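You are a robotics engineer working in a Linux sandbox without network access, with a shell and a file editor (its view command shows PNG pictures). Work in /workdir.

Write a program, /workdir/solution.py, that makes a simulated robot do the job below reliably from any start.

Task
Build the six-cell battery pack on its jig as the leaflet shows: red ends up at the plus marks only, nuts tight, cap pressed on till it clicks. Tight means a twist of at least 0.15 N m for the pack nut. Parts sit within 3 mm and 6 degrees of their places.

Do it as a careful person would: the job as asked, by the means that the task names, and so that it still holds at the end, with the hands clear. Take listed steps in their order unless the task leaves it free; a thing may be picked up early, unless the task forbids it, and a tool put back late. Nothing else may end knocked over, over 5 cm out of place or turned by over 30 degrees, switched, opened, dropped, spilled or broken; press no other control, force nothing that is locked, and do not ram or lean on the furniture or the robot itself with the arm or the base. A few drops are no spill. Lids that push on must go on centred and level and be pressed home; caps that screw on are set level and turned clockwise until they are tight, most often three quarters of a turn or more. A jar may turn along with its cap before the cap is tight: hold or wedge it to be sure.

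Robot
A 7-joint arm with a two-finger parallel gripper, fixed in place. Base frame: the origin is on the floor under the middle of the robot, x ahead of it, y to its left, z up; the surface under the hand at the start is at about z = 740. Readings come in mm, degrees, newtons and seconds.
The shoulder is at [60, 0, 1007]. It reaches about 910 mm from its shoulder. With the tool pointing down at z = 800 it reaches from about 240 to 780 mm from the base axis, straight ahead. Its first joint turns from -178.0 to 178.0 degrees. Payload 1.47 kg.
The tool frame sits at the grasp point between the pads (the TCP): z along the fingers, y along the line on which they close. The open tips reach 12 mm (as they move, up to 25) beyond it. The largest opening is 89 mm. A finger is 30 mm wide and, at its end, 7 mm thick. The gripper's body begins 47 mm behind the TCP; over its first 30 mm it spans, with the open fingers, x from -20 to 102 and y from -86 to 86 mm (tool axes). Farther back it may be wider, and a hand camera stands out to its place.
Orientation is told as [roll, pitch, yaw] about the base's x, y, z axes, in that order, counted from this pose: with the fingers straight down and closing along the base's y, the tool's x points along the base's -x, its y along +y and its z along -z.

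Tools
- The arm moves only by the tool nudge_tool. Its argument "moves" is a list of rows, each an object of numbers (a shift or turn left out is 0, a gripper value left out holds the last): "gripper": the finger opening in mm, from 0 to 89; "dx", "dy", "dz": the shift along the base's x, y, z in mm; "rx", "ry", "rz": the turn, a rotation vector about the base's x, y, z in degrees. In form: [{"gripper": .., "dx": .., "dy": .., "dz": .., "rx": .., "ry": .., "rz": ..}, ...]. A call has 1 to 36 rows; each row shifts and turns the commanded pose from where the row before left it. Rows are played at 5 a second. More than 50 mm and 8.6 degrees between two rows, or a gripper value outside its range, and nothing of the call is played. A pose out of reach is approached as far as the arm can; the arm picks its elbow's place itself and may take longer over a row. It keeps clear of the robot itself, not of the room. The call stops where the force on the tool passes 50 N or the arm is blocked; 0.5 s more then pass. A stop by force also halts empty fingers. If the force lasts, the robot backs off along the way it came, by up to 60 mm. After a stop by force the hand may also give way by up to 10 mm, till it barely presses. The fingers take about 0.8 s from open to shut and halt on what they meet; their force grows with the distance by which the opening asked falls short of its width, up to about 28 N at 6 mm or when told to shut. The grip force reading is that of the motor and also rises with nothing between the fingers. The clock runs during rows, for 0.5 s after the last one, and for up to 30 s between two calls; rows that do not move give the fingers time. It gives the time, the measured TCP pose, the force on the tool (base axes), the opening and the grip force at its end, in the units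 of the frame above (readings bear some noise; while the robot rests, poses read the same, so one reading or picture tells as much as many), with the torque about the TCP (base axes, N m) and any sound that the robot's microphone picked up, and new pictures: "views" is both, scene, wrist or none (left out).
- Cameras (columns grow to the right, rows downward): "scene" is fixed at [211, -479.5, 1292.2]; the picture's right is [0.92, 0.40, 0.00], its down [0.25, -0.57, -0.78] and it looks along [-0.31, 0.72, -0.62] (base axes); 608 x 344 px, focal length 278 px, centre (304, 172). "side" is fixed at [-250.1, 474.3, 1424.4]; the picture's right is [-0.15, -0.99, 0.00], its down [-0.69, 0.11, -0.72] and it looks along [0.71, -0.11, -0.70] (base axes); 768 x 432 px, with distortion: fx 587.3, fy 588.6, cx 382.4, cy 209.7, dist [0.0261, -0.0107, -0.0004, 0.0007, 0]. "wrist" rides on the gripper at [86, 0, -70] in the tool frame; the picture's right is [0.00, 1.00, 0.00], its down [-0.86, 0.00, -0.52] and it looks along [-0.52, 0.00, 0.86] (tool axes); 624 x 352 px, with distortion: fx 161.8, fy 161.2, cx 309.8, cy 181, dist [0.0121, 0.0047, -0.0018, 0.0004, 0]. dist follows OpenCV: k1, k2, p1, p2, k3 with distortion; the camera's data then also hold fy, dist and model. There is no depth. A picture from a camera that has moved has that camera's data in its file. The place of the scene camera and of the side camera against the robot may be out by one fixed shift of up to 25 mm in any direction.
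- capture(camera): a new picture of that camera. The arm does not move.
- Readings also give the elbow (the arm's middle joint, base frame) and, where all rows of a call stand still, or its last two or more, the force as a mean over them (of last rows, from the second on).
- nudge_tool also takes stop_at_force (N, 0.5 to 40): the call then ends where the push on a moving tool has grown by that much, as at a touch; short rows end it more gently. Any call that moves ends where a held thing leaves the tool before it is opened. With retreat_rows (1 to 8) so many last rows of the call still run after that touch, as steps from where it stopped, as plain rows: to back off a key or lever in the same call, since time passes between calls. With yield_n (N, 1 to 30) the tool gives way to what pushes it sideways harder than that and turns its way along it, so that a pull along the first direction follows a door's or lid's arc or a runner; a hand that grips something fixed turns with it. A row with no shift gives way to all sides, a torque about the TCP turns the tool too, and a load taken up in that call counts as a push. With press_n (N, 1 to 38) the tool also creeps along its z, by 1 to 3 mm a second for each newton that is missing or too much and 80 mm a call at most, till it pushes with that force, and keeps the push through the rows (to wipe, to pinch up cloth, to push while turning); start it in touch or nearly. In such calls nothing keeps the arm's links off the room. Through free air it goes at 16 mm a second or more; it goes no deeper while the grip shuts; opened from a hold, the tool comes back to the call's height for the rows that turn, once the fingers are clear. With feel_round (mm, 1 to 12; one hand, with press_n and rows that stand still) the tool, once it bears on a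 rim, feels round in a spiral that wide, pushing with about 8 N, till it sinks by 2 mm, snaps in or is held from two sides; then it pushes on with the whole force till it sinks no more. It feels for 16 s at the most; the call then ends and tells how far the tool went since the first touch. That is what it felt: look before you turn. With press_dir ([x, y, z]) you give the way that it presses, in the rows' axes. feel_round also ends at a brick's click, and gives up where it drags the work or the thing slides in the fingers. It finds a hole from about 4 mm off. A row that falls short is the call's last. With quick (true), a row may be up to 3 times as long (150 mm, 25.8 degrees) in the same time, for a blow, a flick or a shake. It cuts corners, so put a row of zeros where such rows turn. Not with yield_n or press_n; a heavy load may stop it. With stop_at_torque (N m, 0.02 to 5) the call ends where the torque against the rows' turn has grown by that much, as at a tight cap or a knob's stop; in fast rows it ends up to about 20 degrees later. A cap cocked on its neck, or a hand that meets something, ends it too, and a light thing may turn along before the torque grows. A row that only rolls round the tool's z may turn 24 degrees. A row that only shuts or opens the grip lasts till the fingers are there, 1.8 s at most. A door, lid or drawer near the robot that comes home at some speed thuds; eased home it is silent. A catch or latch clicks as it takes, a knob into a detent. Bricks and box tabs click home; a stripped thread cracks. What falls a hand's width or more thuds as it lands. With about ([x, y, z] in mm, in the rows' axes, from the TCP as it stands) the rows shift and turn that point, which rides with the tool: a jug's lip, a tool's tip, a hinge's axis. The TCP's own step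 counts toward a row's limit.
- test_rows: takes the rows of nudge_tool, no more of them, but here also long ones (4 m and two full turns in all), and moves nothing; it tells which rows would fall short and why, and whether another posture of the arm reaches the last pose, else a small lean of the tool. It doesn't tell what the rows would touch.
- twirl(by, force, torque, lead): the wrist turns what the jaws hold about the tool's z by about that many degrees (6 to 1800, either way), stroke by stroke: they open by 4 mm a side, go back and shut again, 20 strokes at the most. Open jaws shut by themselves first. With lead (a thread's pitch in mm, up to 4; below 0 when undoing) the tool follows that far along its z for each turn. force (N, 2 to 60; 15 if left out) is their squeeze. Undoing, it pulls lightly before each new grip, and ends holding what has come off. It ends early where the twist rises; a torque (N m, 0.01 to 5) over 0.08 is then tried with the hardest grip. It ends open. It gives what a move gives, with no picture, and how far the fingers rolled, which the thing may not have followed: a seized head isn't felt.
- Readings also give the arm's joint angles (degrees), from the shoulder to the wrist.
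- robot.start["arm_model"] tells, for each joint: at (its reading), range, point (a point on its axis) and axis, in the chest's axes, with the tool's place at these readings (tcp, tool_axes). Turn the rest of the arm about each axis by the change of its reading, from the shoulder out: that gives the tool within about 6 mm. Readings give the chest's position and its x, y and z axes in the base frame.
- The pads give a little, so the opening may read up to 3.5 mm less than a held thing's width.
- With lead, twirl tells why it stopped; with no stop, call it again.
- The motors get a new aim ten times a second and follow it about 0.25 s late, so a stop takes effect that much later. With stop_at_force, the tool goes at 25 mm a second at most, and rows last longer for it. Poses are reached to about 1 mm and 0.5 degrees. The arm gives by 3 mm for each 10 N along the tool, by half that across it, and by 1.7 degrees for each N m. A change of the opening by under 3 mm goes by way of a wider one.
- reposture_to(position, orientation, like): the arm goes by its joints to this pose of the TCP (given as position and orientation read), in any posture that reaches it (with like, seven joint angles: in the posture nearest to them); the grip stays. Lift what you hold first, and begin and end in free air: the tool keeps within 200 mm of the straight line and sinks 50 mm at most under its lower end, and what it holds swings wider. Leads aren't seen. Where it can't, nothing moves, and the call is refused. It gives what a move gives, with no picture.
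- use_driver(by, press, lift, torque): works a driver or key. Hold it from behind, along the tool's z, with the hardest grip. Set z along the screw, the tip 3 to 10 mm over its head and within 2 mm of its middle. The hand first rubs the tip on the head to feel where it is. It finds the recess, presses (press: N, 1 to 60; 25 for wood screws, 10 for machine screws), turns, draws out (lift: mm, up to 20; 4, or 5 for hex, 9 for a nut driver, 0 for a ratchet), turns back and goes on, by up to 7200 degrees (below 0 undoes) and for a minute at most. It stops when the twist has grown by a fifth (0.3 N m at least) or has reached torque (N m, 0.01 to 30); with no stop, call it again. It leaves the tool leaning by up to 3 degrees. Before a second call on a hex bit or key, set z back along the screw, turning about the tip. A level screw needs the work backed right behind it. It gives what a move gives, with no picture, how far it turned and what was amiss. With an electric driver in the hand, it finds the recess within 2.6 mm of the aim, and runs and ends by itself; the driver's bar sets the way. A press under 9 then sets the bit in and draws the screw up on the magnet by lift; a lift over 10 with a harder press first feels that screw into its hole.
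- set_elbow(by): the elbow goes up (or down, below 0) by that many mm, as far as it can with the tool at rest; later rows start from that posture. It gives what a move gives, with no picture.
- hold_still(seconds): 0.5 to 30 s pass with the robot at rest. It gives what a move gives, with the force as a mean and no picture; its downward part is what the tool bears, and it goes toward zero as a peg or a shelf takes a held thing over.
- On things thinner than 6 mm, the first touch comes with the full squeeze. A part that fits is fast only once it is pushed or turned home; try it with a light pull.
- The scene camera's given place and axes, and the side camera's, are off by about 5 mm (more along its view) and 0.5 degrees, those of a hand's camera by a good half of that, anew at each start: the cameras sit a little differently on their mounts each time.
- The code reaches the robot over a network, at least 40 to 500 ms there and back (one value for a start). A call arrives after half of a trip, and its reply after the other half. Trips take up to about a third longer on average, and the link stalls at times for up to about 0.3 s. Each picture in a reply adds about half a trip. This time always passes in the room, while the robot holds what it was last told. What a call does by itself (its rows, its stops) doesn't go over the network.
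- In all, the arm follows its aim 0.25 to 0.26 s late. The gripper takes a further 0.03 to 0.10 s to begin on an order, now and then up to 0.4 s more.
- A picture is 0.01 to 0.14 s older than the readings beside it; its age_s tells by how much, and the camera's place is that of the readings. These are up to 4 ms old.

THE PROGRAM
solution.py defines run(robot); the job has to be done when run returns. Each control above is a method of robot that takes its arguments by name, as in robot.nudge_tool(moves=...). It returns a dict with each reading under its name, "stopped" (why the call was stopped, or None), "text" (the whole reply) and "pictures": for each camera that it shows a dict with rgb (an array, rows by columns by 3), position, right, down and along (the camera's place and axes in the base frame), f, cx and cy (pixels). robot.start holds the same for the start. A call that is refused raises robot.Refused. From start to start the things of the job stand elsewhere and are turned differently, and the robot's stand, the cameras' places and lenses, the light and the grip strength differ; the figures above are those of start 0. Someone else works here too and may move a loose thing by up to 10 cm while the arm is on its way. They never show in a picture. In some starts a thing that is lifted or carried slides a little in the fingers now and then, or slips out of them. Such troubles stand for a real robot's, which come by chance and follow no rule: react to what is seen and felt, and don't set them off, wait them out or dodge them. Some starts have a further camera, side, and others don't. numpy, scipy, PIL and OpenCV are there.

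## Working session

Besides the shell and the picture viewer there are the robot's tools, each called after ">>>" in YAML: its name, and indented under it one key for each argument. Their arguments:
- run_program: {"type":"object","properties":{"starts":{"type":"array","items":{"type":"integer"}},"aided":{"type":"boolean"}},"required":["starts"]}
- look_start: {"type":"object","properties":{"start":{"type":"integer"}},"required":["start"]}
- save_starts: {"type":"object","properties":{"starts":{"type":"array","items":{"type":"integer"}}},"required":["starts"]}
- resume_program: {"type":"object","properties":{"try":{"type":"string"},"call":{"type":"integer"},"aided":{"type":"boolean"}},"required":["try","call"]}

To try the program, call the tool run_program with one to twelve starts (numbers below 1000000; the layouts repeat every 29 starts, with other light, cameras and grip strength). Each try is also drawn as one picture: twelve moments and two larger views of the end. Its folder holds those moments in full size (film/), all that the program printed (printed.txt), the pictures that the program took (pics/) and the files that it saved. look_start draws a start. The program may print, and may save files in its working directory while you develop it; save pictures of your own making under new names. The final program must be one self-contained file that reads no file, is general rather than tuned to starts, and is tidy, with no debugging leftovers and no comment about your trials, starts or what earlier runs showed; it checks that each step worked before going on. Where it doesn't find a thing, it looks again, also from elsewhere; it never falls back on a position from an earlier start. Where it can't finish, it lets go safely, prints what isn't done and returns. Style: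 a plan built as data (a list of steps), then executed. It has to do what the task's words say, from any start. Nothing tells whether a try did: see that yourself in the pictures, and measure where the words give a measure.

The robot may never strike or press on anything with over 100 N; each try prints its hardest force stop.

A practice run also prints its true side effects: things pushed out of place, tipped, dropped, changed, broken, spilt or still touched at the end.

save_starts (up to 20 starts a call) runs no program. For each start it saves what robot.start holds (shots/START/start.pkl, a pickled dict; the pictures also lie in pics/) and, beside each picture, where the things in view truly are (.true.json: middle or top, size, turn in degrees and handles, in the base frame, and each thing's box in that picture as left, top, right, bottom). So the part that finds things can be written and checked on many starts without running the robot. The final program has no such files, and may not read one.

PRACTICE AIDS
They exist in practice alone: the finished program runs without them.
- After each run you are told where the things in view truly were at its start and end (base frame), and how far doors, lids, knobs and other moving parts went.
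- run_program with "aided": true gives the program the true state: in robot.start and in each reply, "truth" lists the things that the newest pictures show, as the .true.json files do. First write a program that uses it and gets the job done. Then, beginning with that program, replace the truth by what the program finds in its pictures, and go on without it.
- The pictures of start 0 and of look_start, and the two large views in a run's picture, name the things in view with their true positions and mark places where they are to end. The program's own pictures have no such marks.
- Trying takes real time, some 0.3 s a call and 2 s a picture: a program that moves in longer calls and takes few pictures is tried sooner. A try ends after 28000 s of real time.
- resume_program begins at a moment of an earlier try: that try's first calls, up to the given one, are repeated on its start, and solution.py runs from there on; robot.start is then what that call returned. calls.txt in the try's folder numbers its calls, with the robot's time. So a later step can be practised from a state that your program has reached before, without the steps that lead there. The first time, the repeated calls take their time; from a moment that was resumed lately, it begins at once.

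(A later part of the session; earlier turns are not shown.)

```bash
cd /workdir && cat src/c_photo.py src/c_search.py
```

```text
# ---------------------------------------------------------------- pictures

BENCH_RGB = np.array([107.0, 128.0, 142.0])


class Lens:
    """What is learnt about the hand camera: how it sits on its mount, and its colour cast."""

    def __init__(self):
        self.mount = np.eye(4)
        self.cast = None


class Photo:
    """One picture of the hand camera, with the hand's pose and opening at that time."""

    def __init__(self, picture, tool, opening, lens):
        self.rgb, self.tool, self.opening, self.lens = picture["rgb"], tool, opening, lens
        u, _, vt = np.linalg.svd(np.array([picture["right"], picture["down"], picture["along"]], float).T)
        self.given = pose(picture["position"], u @ vt)
        self.focal = np.array([picture["f"], picture.get("fy", picture["f"])], float)
        self.centre = np.array([picture["cx"], picture["cy"]], float)
        self.dist = np.array(picture.get("dist", np.zeros(5)), float)
        self.height, self.width = self.rgb.shape[:2]
        self.hand = self.hand_mask()
        self.balanced = self.balance()
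        self.labels = self.classify()
        self.holes = self.dots()
        self.light = cv2.GaussianBlur(((self.balanced + 12) / 140) ** 2.2, (0, 0), 0.6)

    @property
    def frame(self):
        return self.given @ self.lens.mount

    @property
    def eye(self):
        return self.frame[:3, 3]

    def project(self, points):
        """Pixels of points, and their depths."""
        frame = self.frame
        q = (np.asarray(points, float) - frame[:3, 3]) @ frame[:3, :3]
        depth = q[..., 2]
        x, y = (np.clip(q[..., i] / np.maximum(depth, 1e-3), -3, 3) for i in (0, 1))
        k1, k2, p1, p2, k3 = self.dist
        r = x * x + y * y
        radial = 1 + r * (k1 + r * (k2 + r * k3))
        flat = np.stack([x * radial + 2 * p1 * x * y + p2 * (r + 2 * x * x),
                         y * radial + p1 * (r + 2 * y * y) + 2 * p2 * x * y], -1)
        return flat * self.focal + self.centre, depth

    def rays(self, pixels):
        K = np.array([[self.focal[0], 0, self.centre[0]], [0, self.focal[1], self.centre[1]], [0, 0, 1]])
        flat = cv2.undistortPoints(np.array(pixels, float).reshape(-1, 1, 2), K, self.dist).reshape(-1, 2)
        return unit(np.c_[flat, np.ones(len(flat))] @ self.frame[:3, :3].T)

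    def ground(self, pixels, z):
        """Where the pixels' rays reach the height z."""
        rays, eye = self.rays(pixels), self.eye
        return eye + rays * ((z - eye[2]) / np.minimum(rays[:, 2], -1e-3))[:, None]

    def hand_mask(self):
        mask = np.zeros((self.height, self.width), np.uint8)
        corners = np.array(list(itertools.product((-1, 1), repeat=3)), float)
        for frame, half, _ in (finger_solids(self.opening) + PALM).items:
            pixels, depth = self.project(apply(self.tool @ frame, corners * half))
            if (depth > 5).sum() > 2:
                cv2.fillConvexPoly(mask, cv2.convexHull(pixels[depth > 5].round().astype(np.int32)), 1)
        return cv2.dilate(mask, np.ones((5, 5), np.uint8)) > 0

    def balance(self):
        """The picture with the bench brought to one fixed colour and brightness."""
        rgb = self.rgb.astype(np.float32)
        if self.lens.cast is None:
            palm = np.median(rgb[-12:-2, int(0.4 * self.width):int(0.55 * self.width)].reshape(-1, 3), 0)
            cast = palm / palm[1] / (1.03, 1.0, 0.93)
        else:
            cast = self.lens.cast
        sample = rgb[::3, ::3][~self.hand[::3, ::3]]
        bench = BENCH_RGB * cast
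        for width in (0.09, 0.05, 0.04):
            ratio = (sample + 1) / bench
            like = (np.abs(np.log(ratio[:, ::2] / ratio[:, 1:2])).max(1) < width) & (ratio[:, 1] > 0.35)
            if like.sum() > 400:
                bench = np.median(sample[like], 0)
        self.cast = bench / BENCH_RGB / (bench[1] / BENCH_RGB[1])
        return rgb * (BENCH_RGB / bench).astype(np.float32)

    def classify(self):
        """One of COLOURS for each pixel."""
        soft = cv2.GaussianBlur(self.balanced, (0, 0), 0.5)
        hue, sat, val = cv2.split(cv2.cvtColor(soft, cv2.COLOR_RGB2HSV))
        chroma = sat * val
        tests = (("red", ((hue > 340) | (hue < 13)) & (sat > 0.40) & (chroma > 16)),
                 ("orange", (hue >= 13) & (hue < 37) & (sat > 0.52) & (chroma > 35)),
                 ("yellow", (hue >= 37) & (hue < 62) & (sat > 0.42) & (chroma > 40)),
                 ("green", (hue > 95) & (hue < 172) & (sat > 0.28) & (chroma > 18)),
                 ("blue", (hue > 200) & (hue < 245) & (sat > 0.43) & (chroma > 32)),
                 ("black", val < 62),
                 ("card", (hue > 30) & (hue < 80) & (sat > 0.11)),
                 ("bench", (hue > 185) & (hue < 228) & (sat > 0.14)),
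                 ("metal", sat < 0.2))
        return np.select([t for _, t in tests], [COLOURS.index(c) for c, _ in tests], COLOURS.index("any")).astype(np.uint8)

    def dots(self):
        """How much each pixel is like a small dark hole in something lighter."""
        grey = cv2.GaussianBlur(self.balanced.mean(2), (0, 0), 0.7)
        best = np.zeros_like(grey)
        for radius in (2.5, 4.0, 6.0):
            around = [cv2.warpAffine(grey, np.array([[1, 0, radius * np.cos(a)], [0, 1, radius * np.sin(a)]]), grey.shape[::-1],
                                     borderMode=cv2.BORDER_REPLICATE) for a in np.arange(12) * np.pi / 6]
            best = np.maximum(best, 1 - (grey + 10) / (np.min(around, 0) + 10))
        return np.clip(cv2.dilate(best, np.ones((3, 3), np.uint8)) / 0.2, 0, 1)

    def mask(self, colour):
        return (self.labels == COLOURS.index(colour)) & ~self.hand

    def index(self, pixels):
        whole = np.round(pixels).astype(int)
        return np.clip(whole[..., 1], 0, self.height - 1), np.clip(whole[..., 0], 0, self.width - 1)

    def shows(self, points, blockers=None, margin=3):
        """Pixels of the points, and which of them are in plain view."""
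        pixels, depth = self.project(points)
        seen = (depth > 15) & (pixels > margin).all(-1) & (pixels < (self.width - 1 - margin, self.height - 1 - margin)).all(-1)
        seen &= ~self.hand[self.index(pixels)]
        if blockers is not None and seen.any():
            seen[seen] = ~blockers.hide(self.eye, points[seen])
        return pixels, seen


def sample(image, pixels):
    pixels = pixels.astype(np.float32)
    return cv2.remap(image, pixels[..., 0], pixels[..., 1], cv2.INTER_LINEAR, borderMode=cv2.BORDER_REPLICATE)


# ---------------------------------------------------------------- fitting shapes to pictures

class Thing:
    """A part and where it is believed to be."""

    def __init__(self, shape, T):
        self.shape, self.T = shape, T
        self.score = self.likeness = 0.0
        self.placed = self.doubtful = False

    @property
    def solids(self):
        return self.shape.solids.at(self.T)

    @property
    def middle(self):
        return apply(self.T, self.shape.middle)


def solids_of(things):
    return sum((thing.solids for thing in things), Solids())


class Prior:
    """A belief about a pose: spreads (mm, degrees) along the axes of a frame."""

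    def __init__(self, T, shift, turn, axes=None):
        self.T = T
        self.axes = np.eye(3) if axes is None else axes
        self.weights = 1 / np.r_[np.broadcast_to(shift, 3), np.radians(np.broadcast_to(turn, 3))]

    def rows(self, T):
        J = self.weights[:, None] * np.kron(np.eye(2), self.axes.T)
        return J, J @ np.r_[self.T[:3, 3] - T[:3, 3], cv2.Rodrigues(self.T[:3, :3] @ T[:3, :3].T)[0].ravel()]


def match_edges(photo, shape, T, reach, blockers):
    """Looks across each visible edge for its picture. Gives points, offsets (px), pulls, weights and polarities."""
    rows = shape.outline(apply(inverse(T), photo.eye))
    points = apply(T, rows[:, :3])
    pixels, seen = photo.shows(points, shape.solids.at(T) + blockers)
    if seen.sum() < 4:
        return None
    rows, points, pixels = rows[seen], points[seen], pixels[seen]
    along = photo.project(points + 0.5 * rows[:, 3:6] @ T[:3, :3].T)[0] - pixels
    inward = photo.project(points + 0.5 * rows[:, 6:9] @ T[:3, :3].T)[0] - pixels
    across = unit(along[:, ::-1] * (1, -1))
    across *= np.where((across * inward).sum(1) < 0, -1, 1)[:, None]
    steps = np.arange(-reach - 1.5, reach + 1.6, 0.5)
    line = pixels[:, None] + steps[None, :, None] * across[:, None]
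    profile = sample(photo.light, line)
    mean = cv2.blur(profile, (7, 1))[:, 1:-1]
    rise = profile[:, 2:] - profile[:, :-2]
    change = rise * 32 * mean ** -0.77
    grey = change.mean(2)
    strength = np.sqrt(grey ** 2 + 2.0 * ((change - grey[..., None]) ** 2).sum(2))
    peak = np.zeros_like(strength, bool)
    peak[:, 2:-2] = (strength[:, 2:-2] >= strength[:, 1:-3]) & (strength[:, 2:-2] > strength[:, 3:-1])
    wanted = rows[:, 12:13]
    inside = photo.labels[photo.index(line[:, 1:-1] + 2.0 * across[:, None])]
    outside = photo.labels[photo.index(line[:, 1:-1] - 2.0 * across[:, None])]
    agrees = np.where(wanted == COLOURS.index("any"), 1.0, 0.5 + 0.5 * (inside == wanted) - 0.2 * (outside == wanted))
    merit = np.sqrt(strength) * peak * agrees * np.exp(-0.5 * (steps[1:-1] / (0.9 * reach)) ** 2)
    best = np.clip(merit.argmax(1), 2, strength.shape[1] - 3)
    n = np.arange(len(best))
    at = strength[n, best]
    slope = (rise * (change[n, best] / mean[n, best] ** 0.77)[:, None]).sum(2)
    top = best
    for _ in range(2):
        top = np.clip(top + np.argmax([slope[n, top + k] for k in (-1, 0, 1)], 0) - 1, 1, slope.shape[1] - 2)
    before, crest, after = (slope[n, top + k] for k in (-1, 0, 1))
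    offset = steps[1:-1][top] + 0.25 * np.clip((before - after) / np.minimum(before - 2 * crest + after, -1e-6), -1, 1)
    found = (merit[n, best] > 0) & ~photo.hand[photo.index(pixels + offset[:, None] * across)]
    frame = photo.frame
    q = (points - frame[:3, 3]) @ frame[:3, :3]
    scaled = across * photo.focal
    pull = np.c_[scaled, -(scaled * q[:, :2]).sum(1) / q[:, 2]] / q[:, 2:] @ frame[:3, :3].T
    density = np.minimum(1.0, 0.5 * np.linalg.norm(along, axis=1) * 2 * shape.step)
    expected = rows[:, 13] * density
    weight = expected * found * np.clip((at - 1.5) / 5.0, 0, 1)
    return points, offset, pull, weight, grey[n, best] / (at + 1e-6), expected


def fit(things, photos, priors, reaches=(4, 3, 2, 2), blockers=None, lens=None):
    """Moves the things until their edges lie on those in the photos; with a lens, finds its mount as well.

    Gives the spread of each unknown.
    """
    size = 6 * len(things) + 7
    blockers = blockers or [Solids()] * len(things)
    for reach in reaches:
        blocks = []
        for (i, thing), photo in itertools.product(enumerate(things), photos):
            found = match_edges(photo, thing.shape, thing.T, reach, blockers[i])
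            if found is not None:
                points, offset, pull, weight, polarity, _ = found
                J = np.zeros((len(points), size))
                J[:, 6 * i:6 * i + 6] = np.c_[pull, np.cross(points - thing.T[:3, 3], pull)]
                if lens is not None:
                    axes = photo.frame[:3, :3]
                    J[:, -7:-1] = -np.c_[pull @ axes, np.cross(points - photo.eye, pull) @ axes]
                J[:, -1] = polarity
                blocks.append((J, offset, weight))
        H, g = np.zeros((size, size)), np.zeros(size)
        beliefs = [(6 * i, prior, thing.T) for i, (prior, thing) in enumerate(zip(priors, things))]
        beliefs.append((size - 7, Prior(np.eye(4), 4.0, 0.4), np.eye(4) if lens is None else lens.mount))
        for start, prior, T in beliefs:
            J, r = prior.rows(T)
            H[start:start + 6, start:start + 6] += J.T @ J
            g[start:start + 6] += J.T @ r
        H[-1, -1] = 1 / 0.15 ** 2
        step, information = np.zeros(size), H
        if blocks:
            J, offset, weight = (np.concatenate(part) for part in zip(*blocks))
            for scale in (0.6 * reach, 0.35 * reach, 0.22 * reach):
                w = weight / (1 + ((offset - J @ step) / scale) ** 2) ** 1.5 / 0.7 ** 2
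                information = H + J.T @ (J * w[:, None])
                step = np.linalg.solve(information, g + J.T @ (w * offset))
        for i, thing in enumerate(things):
            thing.T = twisted(thing.T, step[6 * i:6 * i + 6])
        if lens is not None:
            lens.mount = twisted(lens.mount, step[-7:-1])
    return np.sqrt(np.diag(np.linalg.inv(information)))


def evidence(thing, photos, blockers=Solids()):
    """The share of a thing's visible edges and of its colours that the photos bear out, and how much is visible."""
    edges, colours = np.zeros(2), np.zeros(2)
    shape, T = thing.shape, thing.T
    for photo in photos:
        found = match_edges(photo, shape, T, 2.5, blockers)
        if found is not None:
            _, offset, _, weight, _, expected = found
            edges += (weight * np.exp(-0.5 * (offset / 0.7) ** 2)).sum(), expected.sum()
        points = apply(T, shape.spots[:, :3])
        pixels, seen = photo.shows(points, thing.solids + blockers)
        seen &= (unit(photo.eye - points) * (shape.spots[:, 3:6] @ T[:3, :3].T)).sum(1) > 0.25
        colours += (photo.labels[photo.index(pixels)] == shape.spots[:, 6])[seen].sum(), seen.sum()
    return edges[0] / (edges[1] + 2), (colours[0] + 0.25) / (colours[1] + 0.5), edges[1]


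# ---------------------------------------------------------------- finding parts

class Hull:
    """For a grid of points over the bench, the share of the photos in which each shows in each colour."""

    def __init__(self, photos, centre, reach, step, top=84):
        self.low = np.array([centre[0] - reach, centre[1] - reach, TABLE])
        self.step = step
        axes = [np.arange(0, span + 1, step) for span in (2 * reach, 2 * reach, top)]
        self.size = np.array([len(axis) for axis in axes])
        points = (np.stack(np.meshgrid(*axes, indexing="ij"), -1).reshape(-1, 3) + self.low).astype(np.float32)
        votes, views = np.zeros((len(COLOURS), len(points)), np.float32), np.zeros(len(points), np.float32)
        for photo in photos:
            pixels, seen = photo.shows(points)
            seen = np.flatnonzero(seen)
            at = photo.index(pixels[seen])
            weight = (200 / np.maximum(np.linalg.norm(points[seen] - photo.eye, axis=1), 150)) ** 2
            votes[photo.labels[at], seen] += weight
            votes[-1, seen] += weight * photo.holes[at]
            views[seen] += weight
        self.share = dict(zip(COLOURS, (votes / (views + 0.03)).reshape(-1, *self.size)))

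    def read(self, colour, points):
        at = ((points - self.low) / self.step).reshape(-1, 3).T
        return ndimage.map_coordinates(self.share[colour], at, order=1, mode="nearest").reshape(points.shape[:-1])

    def sweep(self, shape, stances):
        """For each of the stances, the shape's likeness at each place on the grid."""
        margin = int(shape.radius / self.step) + 6
        padded = {colour: np.pad(self.share[colour], ((margin,) * 2, (margin,) * 2, (0, 0)), "edge").transpose(2, 0, 1).copy()
                  for colour, _, _ in shape.probes}
        for T in stances:
            score = np.zeros(self.size[:2], np.float32)
            for colour, weight, points in shape.probes:
                total = np.zeros_like(score)
                for x, y, z in (apply(T, points) / self.step).round().astype(int) + (margin, margin, 0):
                    total += padded[colour][min(max(z, 0), self.size[2] - 1), x:x + self.size[0], y:y + self.size[1]]
                score += weight / len(points) * total
            yield score

    def likeness(self, shape, places, turns):
        """How well the shape's colours are borne out in each of these poses."""
        score = np.zeros(len(places))
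        for colour, weight, points in shape.probes:
            score += weight * self.read(colour, places[:, None] + points @ turns.transpose(0, 2, 1)).mean(1)
        foot = places[:, 2] + (turns[:, 2] @ shape.corners.T).min(1) - TABLE
        return score - 0.03 * np.maximum(-foot - 1.5, 0) - 0.01 * np.maximum(foot - 22, 0)

    def climb(self, shape, T, random):
        """The likeliest pose near T, and its score."""
        place, turn = apply(T, shape.middle), T[:3, :3]
        for spread in (4, 3, 3, 2, 2, 1.5, 1, 1):
            steps = random.normal(0, spread, (80, 3)) * np.where(shape.extent > 100, 1.5, 0.7)
            twists = (random.normal(0, spread, (80, 3)) * shape.freedom) @ turn.T * (Z if shape.small else 1)
            turns = Rotation.from_rotvec(twists).as_matrix() @ turn
            best = np.argsort(-self.likeness(shape, place + steps @ turn.T - turns @ shape.middle, turns))[:8]
            place, turn = place + turn @ steps[best].mean(0), cv2.Rodrigues(twists[best].mean(0))[0] @ turn
        T = pose(place - turn @ shape.middle, turn)
        return self.likeness(shape, T[None, :3, 3], T[None, :3, :3])[0], T

    def guesses(self, shape, count):
        """The likeliest poses of a shape, so many for each way to lie, with their likenesses."""
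        xs, ys = np.indices(self.size[:2])
        random = np.random.default_rng(0)
        for family in shape.stances:
            scores = np.array(list(self.sweep(shape, family)))
            best, stance = scores.max(0), scores.argmax(0)
            for _ in range(count):
                x, y = np.unravel_index(best.argmax(), best.shape)
                if best[x, y] > 0.2:
                    yield self.climb(shape, shifted(family[stance[x, y]], self.low + self.step * np.array([x, y, 0])), random)
                best[np.hypot(xs - x, ys - y) * self.step < 10 + 0.2 * shape.radius] = 0


def resting_axis(shape, T):
    """The pose with a round part's y turned upward, and the axis of the part that comes nearest to pointing up."""
    if shape.round and 1 < tilt_of(T) < 179:
        T = T @ level((0, 0, 0), heading(T[2, :2]) - 90)
    return T, shape.ups[np.argmax(shape.ups @ T[2, :3])]


def lean_of(thing):
    """How far a thing is from lying flat on one of its faces."""
    T, up = resting_axis(thing.shape, thing.T)
    return angle(T[:3, :3] @ up, Z)


def turned(shape, T, R):
    """The pose T, turned by R about the part's middle."""
    return pose(apply(T, shape.middle) - R @ T[:3, :3] @ shape.middle, R @ T[:3, :3])


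def on_bench(thing):
    """Lays a thing flat on the bench, and gives the belief that it stays so."""
    thing.T = level(np.r_[thing.T[:2, 3], TABLE], heading(thing.T[:3, 0]))
    return Prior(thing.T, (6, 6, 0.02), (0.01, 0.01, 5))


def refine(thing, photos, blockers, reaches=(4, 3, 2, 2)):
    """Fits a thing to the nearest photos that show it, flat if it is nearly so, and scores it."""
    shape, middle = thing.shape, thing.middle
    photos = [photo for photo in photos if not shape.small or photo.shows(middle[None])[1][0]]
    photos = sorted(photos, key=lambda photo: np.linalg.norm(photo.eye - middle))[:6 if shape.small else 9]
    if shape.grips:
        fit([thing], photos, [Prior(thing.T, 4, 8)], reaches, [blockers])
        thing.T, up = resting_axis(shape, thing.T)
        if lean_of(thing) < shape.slack:
            thing.T = turned(shape, thing.T, swing(thing.T[:3, :3] @ up, Z))
            fit([thing], photos, [Prior(thing.T, 3, (0.02, 0.02, 5))], (2, 2), [blockers])
    else:
        fit([thing], photos, [on_bench(thing)], reaches, [blockers])
    edges, colours, amount = evidence(thing, photos, blockers)
    thing.score = edges * colours
    return amount * (thing.score - 0.3)


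def detect(shape, count, hull, photos, known, hints=()):
    """Things of a shape that fit the photos and don't take up the room of known ones, best first."""
    blockers = solids_of(known)
    core = (shape.skin + shape.middle) / 2
    tries = []
    for T in [*hints, *(T for _, T in hull.guesses(shape, count))]:
        thing = Thing(shape, T)
        if (blockers.clearance(apply(T, core)) < 1.5).mean() < 0.6:
            tries.append((refine(thing, photos, blockers), thing))
    found = []
    for _, thing in sorted(tries, key=lambda entry: -entry[0]):
        sunk = TABLE - apply(thing.T, shape.corners)[:, 2].min()
        if sunk < 4 and np.linalg.norm(thing.middle[:2]) > 160 and (solids_of(known + found).clearance(apply(thing.T, core)) < 1.5).mean() < 0.3:
            thing.likeness = hull.likeness(shape, thing.T[None, :3, 3], thing.T[None, :3, :3])[0]
            found.append(thing)
    return sorted(found, key=lambda thing: -thing.score * max(thing.likeness, 0) ** 0.5)


def stereo(left, right, search=96):
    """Surface points from two photos taken side by side."""
    across = unit(right.eye - left.eye)
    if across @ left.frame[:3, 0] < 0:
        return stereo(right, left)
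    ahead = unit(np.cross(across, left.frame[:3, 1]))
    focal = left.focal[0]
    columns, rows = np.meshgrid(np.arange(-search, left.width), np.arange(left.height))
    rays = np.dstack([(columns - left.centre[0]) / focal, (rows - left.centre[1]) / focal, np.ones(rows.shape)])
    rays = rays @ [across, np.cross(ahead, across), ahead]
    images, usable = [], []
    for photo in (left, right):
        pixels, seen = photo.shows(photo.eye + 100 * rays)
        images.append(np.clip(sample(photo.balanced, pixels) * seen[..., None], 0, 255).astype(np.uint8))
        usable.append(ndimage.minimum_filter(seen, 9))
    matcher = cv2.StereoSGBM_create(0, search, 5, P1=300, P2=2400, disp12MaxDiff=1, uniquenessRatio=15,
                                    speckleWindowSize=150, speckleRange=2, mode=cv2.STEREO_SGBM_MODE_HH)
    shift = matcher.compute(*images) / 16
    texture = ndimage.uniform_filter(np.abs(ndimage.gaussian_filter(images[0].mean(2), 1, order=(0, 1))), 3)
    good = (shift > 8) & ((texture > 1.2) | (images[0].max(2) < 75)) & usable[0]
    good &= usable[1][rows, np.clip(columns + search - shift.round().astype(int), 0, rows.shape[1] - 1)]
    return left.eye + rays[good] * (focal * np.linalg.norm(right.eye - left.eye) / shift[good])[:, None]
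```

```bash
cd /workdir && cat src/d_arm.py src/e_bench.py src/f_mover.py
```

```text
# ---------------------------------------------------------------- the arm

TOOL_DOWN = np.diag([-1.0, 1.0, -1.0])
CAMERA = np.array([86.0, 0.0, -70.0])


class Trouble(Exception):
    """A step didn't go as intended."""


def hand_axes(bearing, pitch=0.0, roll=0.0):
    """Tool axes with the camera toward the bearing; pitch lifts the camera (31 makes it look straight down)."""
    return spin(Z, bearing + 180) @ spin(Y, pitch) @ spin(X, roll) @ TOOL_DOWN


class Kinematics:
    def __init__(self, start):
        model = start["arm_model"]
        chest = np.array(start["chest position"], float)
        self.at = np.array(model["at"], float)
        self.range = np.array(model["range"], float)
        self.points = np.array(model["point"], float) + chest
        self.axes = unit(model["axis"])
        u, _, vt = np.linalg.svd(np.array(model["tool_axes"], float).T)
        self.tcp = pose(np.array(model["tcp"]) + chest, u @ vt)
        self.shoulder = self.points[0]
        self.cross = np.array([np.cross(np.eye(3), a) for a in self.axes])

    def forward(self, joints):
        """Tool poses, and the joints' points and axes, for rows of joint angles."""
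        turns = np.radians(joints - self.at)
        R, p = np.tile(np.eye(3), (len(joints), 1, 1)), np.zeros((len(joints), 3))
        points, axes = [], []
        for i, K in enumerate(self.cross):
            points.append(R @ self.points[i] + p)
            axes.append(R @ self.axes[i])
            a = turns[:, i, None, None]
            R = R @ (np.eye(3) + np.sin(a) * K + (1 - np.cos(a)) * (K @ K))
            p = points[-1] - R @ self.points[i]
        return R @ self.tcp[:3, :3], R @ self.tcp[:3, 3] + p, np.stack(points, 1), np.stack(axes, 1)

    def bearing(self, p):
        return heading(p[:2] - self.shoulder[:2])

    def solve(self, poses):
        """Elbow-up joint angles for the poses, and how many degrees each has to spare (below 0: out of reach)."""
        poses = np.array(poses).reshape(-1, 4, 4)
        wrist = poses[:, :3, 3] - 150 * poses[:, :3, 2] - self.shoulder
        joints = np.tile([0.0, 10.0, 0.0, 110.0, 0.0, 60.0, 0.0], (len(poses), 1))
        joints[:, 0] = np.degrees(np.arctan2(wrist[:, 1], wrist[:, 0]))
        joints[:, 6] = wrap(joints[:, 0] - np.degrees(np.arctan2(poses[:, 1, 0], poses[:, 0, 0])))
        free = [0, 1, 3, 4, 5, 6]
        for _ in range(25):
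            R, p, points, axes = self.forward(joints)
            miss = np.c_[(poses[:, :3, 3] - p) / 300, Rotation.from_matrix(poses[:, :3, :3] @ R.transpose(0, 2, 1)).as_rotvec()]
            J = np.concatenate([np.cross(axes, p[:, None] - points) / 300, axes], 2)[:, free]
            step = np.linalg.solve(J @ J.transpose(0, 2, 1) + 1e-3 * np.eye(6), J @ miss[..., None])[..., 0]
            joints[:, free] += np.degrees(step / np.maximum(1, np.abs(step).max(1, keepdims=True) / 0.4))
        joints[:, 6] = wrap(joints[:, 6])
        spare = np.minimum(joints - self.range[:, 0], self.range[:, 1] - joints)
        spare[:, 1] = np.minimum(joints[:, 1] + 45, spare[:, 1])
        spare[:, 3] = np.minimum(joints[:, 3] - 25, spare[:, 3] + 3)
        spare[:, 6] -= 25
        return joints, np.where(np.linalg.norm(miss, axis=1) < 0.004, spare.min(1), -90)

    def strain(self, poses):
        """A cost for each pose that grows toward the ends of the arm's reach."""
        joints, spare = self.solve(poses)
        return np.where(spare < 0, np.inf, (np.maximum(30 - spare, 0) / 10) ** 2 + np.abs(joints[:, 6]) / 150)

    def split(self, T):
        """A tool pose as a lean (rotation vector) and a camera bearing counted from the outward direction."""
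        lean = swing(-Z, T[:3, 2])
        return rotvec(lean), wrap(heading(lean.T @ T[:3, 0]) - self.bearing(T[:3, 3]))

    def between(self, A, B, step=40.0, turn=7.5):
        """Poses from A to B, on an arc round the shoulder; the wrist turns the way that keeps off its stop."""
        ends = []
        for T in (A, B):
            lean, roll = self.split(T)
            ends.append(np.r_[np.linalg.norm((T[:3, 3] - self.shoulder)[:2]), T[2, 3], self.bearing(T[:3, 3]), roll, lean])
        change = ends[1] - ends[0]
        if abs(wrap(change[3])) < 20:
            change[3] = wrap(change[3])
        length = np.linalg.norm([*change[:2], np.radians(change[2]) * max(ends[0][0], ends[1][0])])
        n = np.ceil(max(1, length / step, (abs(change[2] + change[3]) + np.linalg.norm(change[4:])) / turn))
        poses = []
        for radius, z, bearing, roll, *lean in ends[0] + np.outer(np.arange(1, n + 1) / n, change):
            place = self.shoulder * (1, 1, 0) + spin(Z, bearing) @ (radius, 0, z)
            poses.append(pose(place, cv2.Rodrigues(np.radians(lean))[0] @ hand_axes(bearing + roll)))
        return poses


class Arm:
    """The robot's controls, with the pose last commanded kept beside the pose read."""

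    def __init__(self, robot):
        self.robot = robot
        self.reading = robot.start
        self.kinematics = Kinematics(robot.start)
        self.lens = Lens()
        self.aim, self.trust = self.tool, 1
        self.heard = ""

    @property
    def tool(self):
        R = Rotation.from_euler("xyz", self.reading["orientation"], degrees=True).as_matrix()
        return pose(self.reading["position"], R @ TOOL_DOWN)

    @property
    def opening(self):
        return self.reading["gripper_width"]

    @property
    def stopped(self):
        return self.reading.get("stopped") or "the pose is out of reach"

    def call(self, name, **arguments):
        try:
            reply = getattr(self.robot, name)(**arguments)
        except self.robot.Refused as refusal:
            raise Trouble(f"{name} was refused: {refusal}") from None
        if "position" in reply:
            self.reading = reply
        self.heard += str(reply.get("heard") or "")
        return reply

    def lose_aim(self):
        self.aim, self.trust = self.tool, 1

    def photo(self, reply=None):
        reply = reply or self.call("capture", camera="wrist")
        return Photo(reply["pictures"]["wrist"], self.tool, self.opening, self.lens)

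    def rows(self, poses):
        rows = []
        for A, B in zip([self.aim] + poses, poses):
            values = np.r_[B[:3, 3].round(1) - A[:3, 3].round(1), rotvec(B[:3, :3] @ A[:3, :3].T)]
            rows.append(dict(zip(("dx", "dy", "dz", "rx", "ry", "rz"), map(float, values.round(4)))))
        return rows

    def follow(self, poses, grip=None, **options):
        """Plays the poses in order; tells whether the last was reached without a stop."""
        n = int(np.ceil(max(np.divide(gap(self.aim, poses[0]), (48, 8.2)))))
        poses = [blend(self.aim, poses[0], k / n) for k in range(1, n)] + poses
        for first in range(0, len(poses), 36):
            part = poses[first:first + 36]
            rows = self.rows(part)
            if grip is not None:
                rows[0]["gripper"] = float(grip)
            reply = self.call("nudge_tool", moves=rows, **options)
            if reply["stopped"] or "out of reach" in reply["text"]:
                self.lose_aim()
                return False
            self.aim = part[-1]
        return True

    def line(self, target, step=40.0, rest=0, **options):
        return self.follow(self.kinematics.between(self.aim, target, step) + [target] * rest, **options)

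    def go(self, poses, grip=None):
        """A move through free air; where it ends tells how the commanded pose lies."""
        if not self.follow(poses, grip):
            raise Trouble(f"a move ended early: {self.stopped}")
        self.trust = min(self.trust + 1, 3)
        self.aim = blend(self.aim, self.tool, 1 / self.trust)

    def glide(self, target, step=40.0):
        self.go(self.kinematics.between(self.aim, target, step) + [target])

    def grip(self, opening, rows=1):
        self.call("nudge_tool", moves=[{"gripper": float(opening)}] * rows)
        return self.opening

    def reposture(self, T):
        """Goes to the pose by the joints, with the elbow up."""
        angles = Rotation.from_matrix(T[:3, :3] @ TOOL_DOWN).as_euler("xyz", degrees=True)
        self.call("reposture_to", position=T[:3, 3].tolist(), orientation=angles.tolist(),
                  like=self.kinematics.solve(T)[0][0].tolist())
        self.lose_aim()


# ---------------------------------------------------------------- what is on the bench

# Each shape, how many there are, and how many guesses of each stance to try when all the bench is searched.
KIT = ((HOLDER, 1, 3), (SPACER, 1, 2), (BOARD, 1, 2), (CELL, 6, 9), (STAND, 1, 4), (TRAY, 1, 4), (PEGBOARD, 1, 4),
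       (CAP, 1, 6), (NUT, 2, 14))
OPEN = 89.0


class Obstacles:
    """Surface points of the things about, and of the clutter, to keep a moving body away from."""

    def __init__(self, things, clutter):
        self.things = things
        clouds = [apply(thing.T, thing.shape.skin) for thing in things] + [clutter]
        self.points = np.concatenate(clouds)
        self.owner = np.repeat(np.arange(len(clouds)), [len(cloud) for cloud in clouds])

    def gaps(self, body, poses, limit=20.0):
        """The body's least distance, over the poses, to each thing, then to the clutter, then to the bench."""
        gaps = np.full(len(self.things) + 2, limit)
        low, high = body.bounds()
        for T in poses:
            local = (self.points - T[:3, 3]) @ T[:3, :3]
            near = ((local > low - limit) & (local < high + limit)).all(1)
            np.minimum.at(gaps, self.owner[near], body.clearance(local[near]))
            gaps[-1] = min(gaps[-1], body.bounds(T)[0][2] - TABLE)
        return gaps


class Bench:
    """The things found so far, points on everything else that stands up, and the bare parts of the bench."""

    def __init__(self):
        self.jig, self.things, self.missing, self.leads = None, [], [], {}
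        self.clutter = np.zeros((0, 3))
        self.bare = self.corner = self.step = None

    def all(self, shape, placed=None):
        return [thing for thing in self.things if thing.shape is shape and placed in (None, thing.placed)]

    def others(self, *things):
        return [thing for thing in self.things if thing not in things]

    def obstacles(self, *without):
        return Obstacles(self.others(*without), self.clutter)

    def add_clutter(self, points, photos):
        """Keeps the points that stand above the bench, where no photo shows the bench through them."""
        points = points[(points[:, 2] > TABLE + 12) & (points[:, 2] < TABLE + 320)]
        for photo in photos:
            pixels, seen = photo.shows(points)
            points = points[~(seen & ndimage.minimum_filter(photo.mask("bench"), 3)[photo.index(pixels)])]
        cells, counts = np.unique((points / 8).round(), axis=0, return_counts=True)
        self.clutter = np.unique(np.r_[self.clutter, 8 * cells[counts > 2]], axis=0)

    def claim(self, thing):
        """Drops the clutter that is part of a known thing."""
        self.clutter = self.clutter[thing.solids.clearance(self.clutter) > 16]

    def map_bare(self, hull):
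        self.bare = ndimage.distance_transform_edt(np.pad(hull.share["bench"][:, :, 0] > 0.5, 1))[1:-1, 1:-1] * hull.step
        self.corner, self.step = hull.low[:2], hull.step

    def room(self, points):
        """How far the bench is bare round each point."""
        at = (points[..., :2] - self.corner) / self.step
        return ndimage.map_coordinates(self.bare, np.moveaxis(at, -1, 0), order=1)


# ---------------------------------------------------------------- moving among the things

Grasp = namedtuple("Grasp", "cost hold width opening")
Move = namedtuple("Move", "cost grasp goal blockers")
PITCHES = (0, 12, -12, 25, -25, 40, -40, 55, -55, 70)
STANDOFF = 40.0


def grasps_of(thing):
    """Ways to grip a thing as it lies, plainest first; each hold is the tool's pose in the thing's frame."""
    shape, R = thing.shape, thing.T[:3, :3]
    up = shape.ups[np.argmax(shape.ups @ R[2])]
    grasps = []
    for (point, across, width, bites, cost), side, pitch in itertools.product(shape.grips, (1, -1), PITCHES):
        y = side * across
        z = spin(y, pitch) @ -up
        tilt = angle(R @ z, -Z)
        if abs(y @ up) < 0.1 and tilt < 80 and (point - shape.middle) @ up > -35 + shape.extent[2] / 3:
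            for (rank, bite), spare in itertools.product(enumerate(bites), (18, 9)):
                hold = pose(point + z * (bite - tip_reach(width)), np.c_[np.cross(y, z), y, z])
                grasps.append(Grasp(cost + (abs(pitch) + tilt) / 15 + 1.5 * rank + 9 / spare, hold, width, width + spare))
    return grasps


def way_out(T):
    """The most upward direction in which the fingers slide off what is between them."""
    return unit(Z - T[:3, 1] * T[2, 1])


class Mover:
    """Chooses grips and routes that keep the hand, and what it holds, off everything else."""

    def __init__(self, robot):
        self.arm, self.bench = Arm(robot), Bench()
        self.kinematics = self.arm.kinematics
        self.held = self.hold = None

    def body(self, opening):
        hand = hand_solids(opening)
        return hand + self.held.shape.solids.at(inverse(self.hold)) if self.held else hand

    def raised(self, T, height):
        """The pose at that height, moved away from the shoulder if it would be too near."""
        outward = unit((T[:3, 3] - self.kinematics.shoulder) * (1, 1, 0))
        poses = [shifted(T, (height - T[2, 3]) * Z + distance * outward) for distance in range(0, 121, 15)]
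        return poses[np.argmax(self.kinematics.solve(poses)[1] > 0)]

    def travel(self, target, opening=None):
        """Up as far as needed, across, and down to the target."""
        between, start = self.kinematics.between, self.arm.aim
        obstacles = self.bench.obstacles(self.held)
        body = self.body(max(opening or 0, self.arm.opening))
        for height in np.arange(max(start[2, 3], target[2, 3]), 1120, 15):
            up, over = self.raised(start, height), self.raised(target, height)
            if obstacles.gaps(body, [up] + between(up, over, 25)).min() > 14:
                break
        else:
            raise Trouble("there is no clear way")
        step = 30 if self.held else 45
        if gap(start, up)[0] > 2:
            self.arm.glide(up, step)
        self.arm.go(between(up, over, step) + [over] + between(over, target, 25) + [target], opening)

    def crowding(self, obstacles, T, opening, movable):
        """The cost of bringing the open hand to T, and the movable things that are in its way."""
        gaps = obstacles.gaps(hand_solids(opening), [shifted(T, d * way_out(T)) for d in (0, 18, STANDOFF)], 12.0)
        blockers = [thing for thing, distance in zip(obstacles.things, gaps) if distance < 2 and thing in movable]
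        fixed = np.array([thing not in blockers for thing in obstacles.things] + [True, False])
        if gaps[fixed].min() < 0.8 or gaps[-1] < 1.5:
            return np.inf, []
        return (((12 - gaps[fixed]) / 5) ** 2).sum() + 50 * len(blockers), blockers

    def in_the_way(self, thing, T, heights, margin, movable):
        """The movable things that the thing would meet at these heights over the pose T."""
        gaps = Obstacles(movable, np.zeros((0, 3))).gaps(thing.shape.solids, [shifted(T, h * Z) for h in heights])
        return [other for other, distance in zip(movable, gaps) if distance < margin]

    def choose(self, thing, goals, movable):
        """The best grip that takes the thing to one of the goals, given as (cost, pose), or None."""
        grasps = grasps_of(thing)
        if not grasps or not goals:
            return None
        tools = [thing.T @ grasp.hold for grasp in grasps]
        costs = [grasp.cost for grasp in grasps] + self.kinematics.strain(tools)
        here, there = self.bench.obstacles(), self.bench.obstacles(thing)
        best, known = Move(np.inf, None, None, []), {}
        for i in np.argsort(costs):
            if costs[i] >= best.cost:
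                break
            grasp = grasps[i]
            cost, blockers = self.crowding(here, tools[i], grasp.opening, movable)
            cost += costs[i]
            if cost >= best.cost:
                continue
            ends = [T @ grasp.hold for _, T in goals]
            strains = self.kinematics.strain(ends) + [extra for extra, _ in goals]
            for j in np.argsort(strains):
                if cost + strains[j] >= best.cost:
                    break
                key = (grasp.width, *ends[j][:3].round(2).ravel())
                if key not in known:
                    known[key] = self.crowding(there, ends[j], grasp.width + 10, movable)
                if cost + strains[j] + known[key][0] < best.cost:
                    best = Move(cost + strains[j] + known[key][0], grasp, goals[j][1], known[key][1] + blockers)
        if best.grasp is None:
            return None
        return best._replace(blockers=self.in_the_way(thing, best.goal, (0, 15, 30, 45), 4.0, movable)
                             + self.in_the_way(thing, thing.T, (6, 15, 30), -2.0, movable) + best.blockers)

    def free_places(self, thing, up, keep_off):
        """Poses on bare bench, as (cost, pose), in which the thing rests with that axis of its own up."""
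        shape = thing.shape
        stance = pose(R=swing(up, Z))
        skin = apply(stance, shape.skin)
        stance = shifted(stance, (*-apply(stance, shape.middle)[:2], -skin[:, 2].min()))
        outline = apply(stance, shape.skin[::max(1, len(shape.skin) // 60)])
        spots = np.array(grid(*(np.arange(-360, 361, 30) + c for c in self.bench.jig.T[:2, 3]), [TABLE]))
        reach = np.linalg.norm((spots - self.kinematics.shoulder)[:, :2], axis=1)
        costs = (np.linalg.norm(spots - thing.middle, axis=1) + 2 * np.maximum(np.abs(reach - 480) - 100, 0)) / 100
        others = solids_of(self.bench.others(thing))
        costs += np.maximum(70 - solids_of(keep_off).clearance(spots), 0) / 8
        costs += np.maximum(50 - np.minimum(self.bench.room(spots), others.clearance(spots)), 0) / 10
        places = []
        for i in np.argsort(costs):
            for yaw in range(0, 360, 30):
                footprint = apply(level(spots[i], yaw), outline)
                if self.bench.room(footprint).min() > 10 and others.clearance(footprint).min() > 18:
                    places.append((costs[i], level(spots[i], yaw) @ stance))
            if len(places) > 70:
                break
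        return places
```

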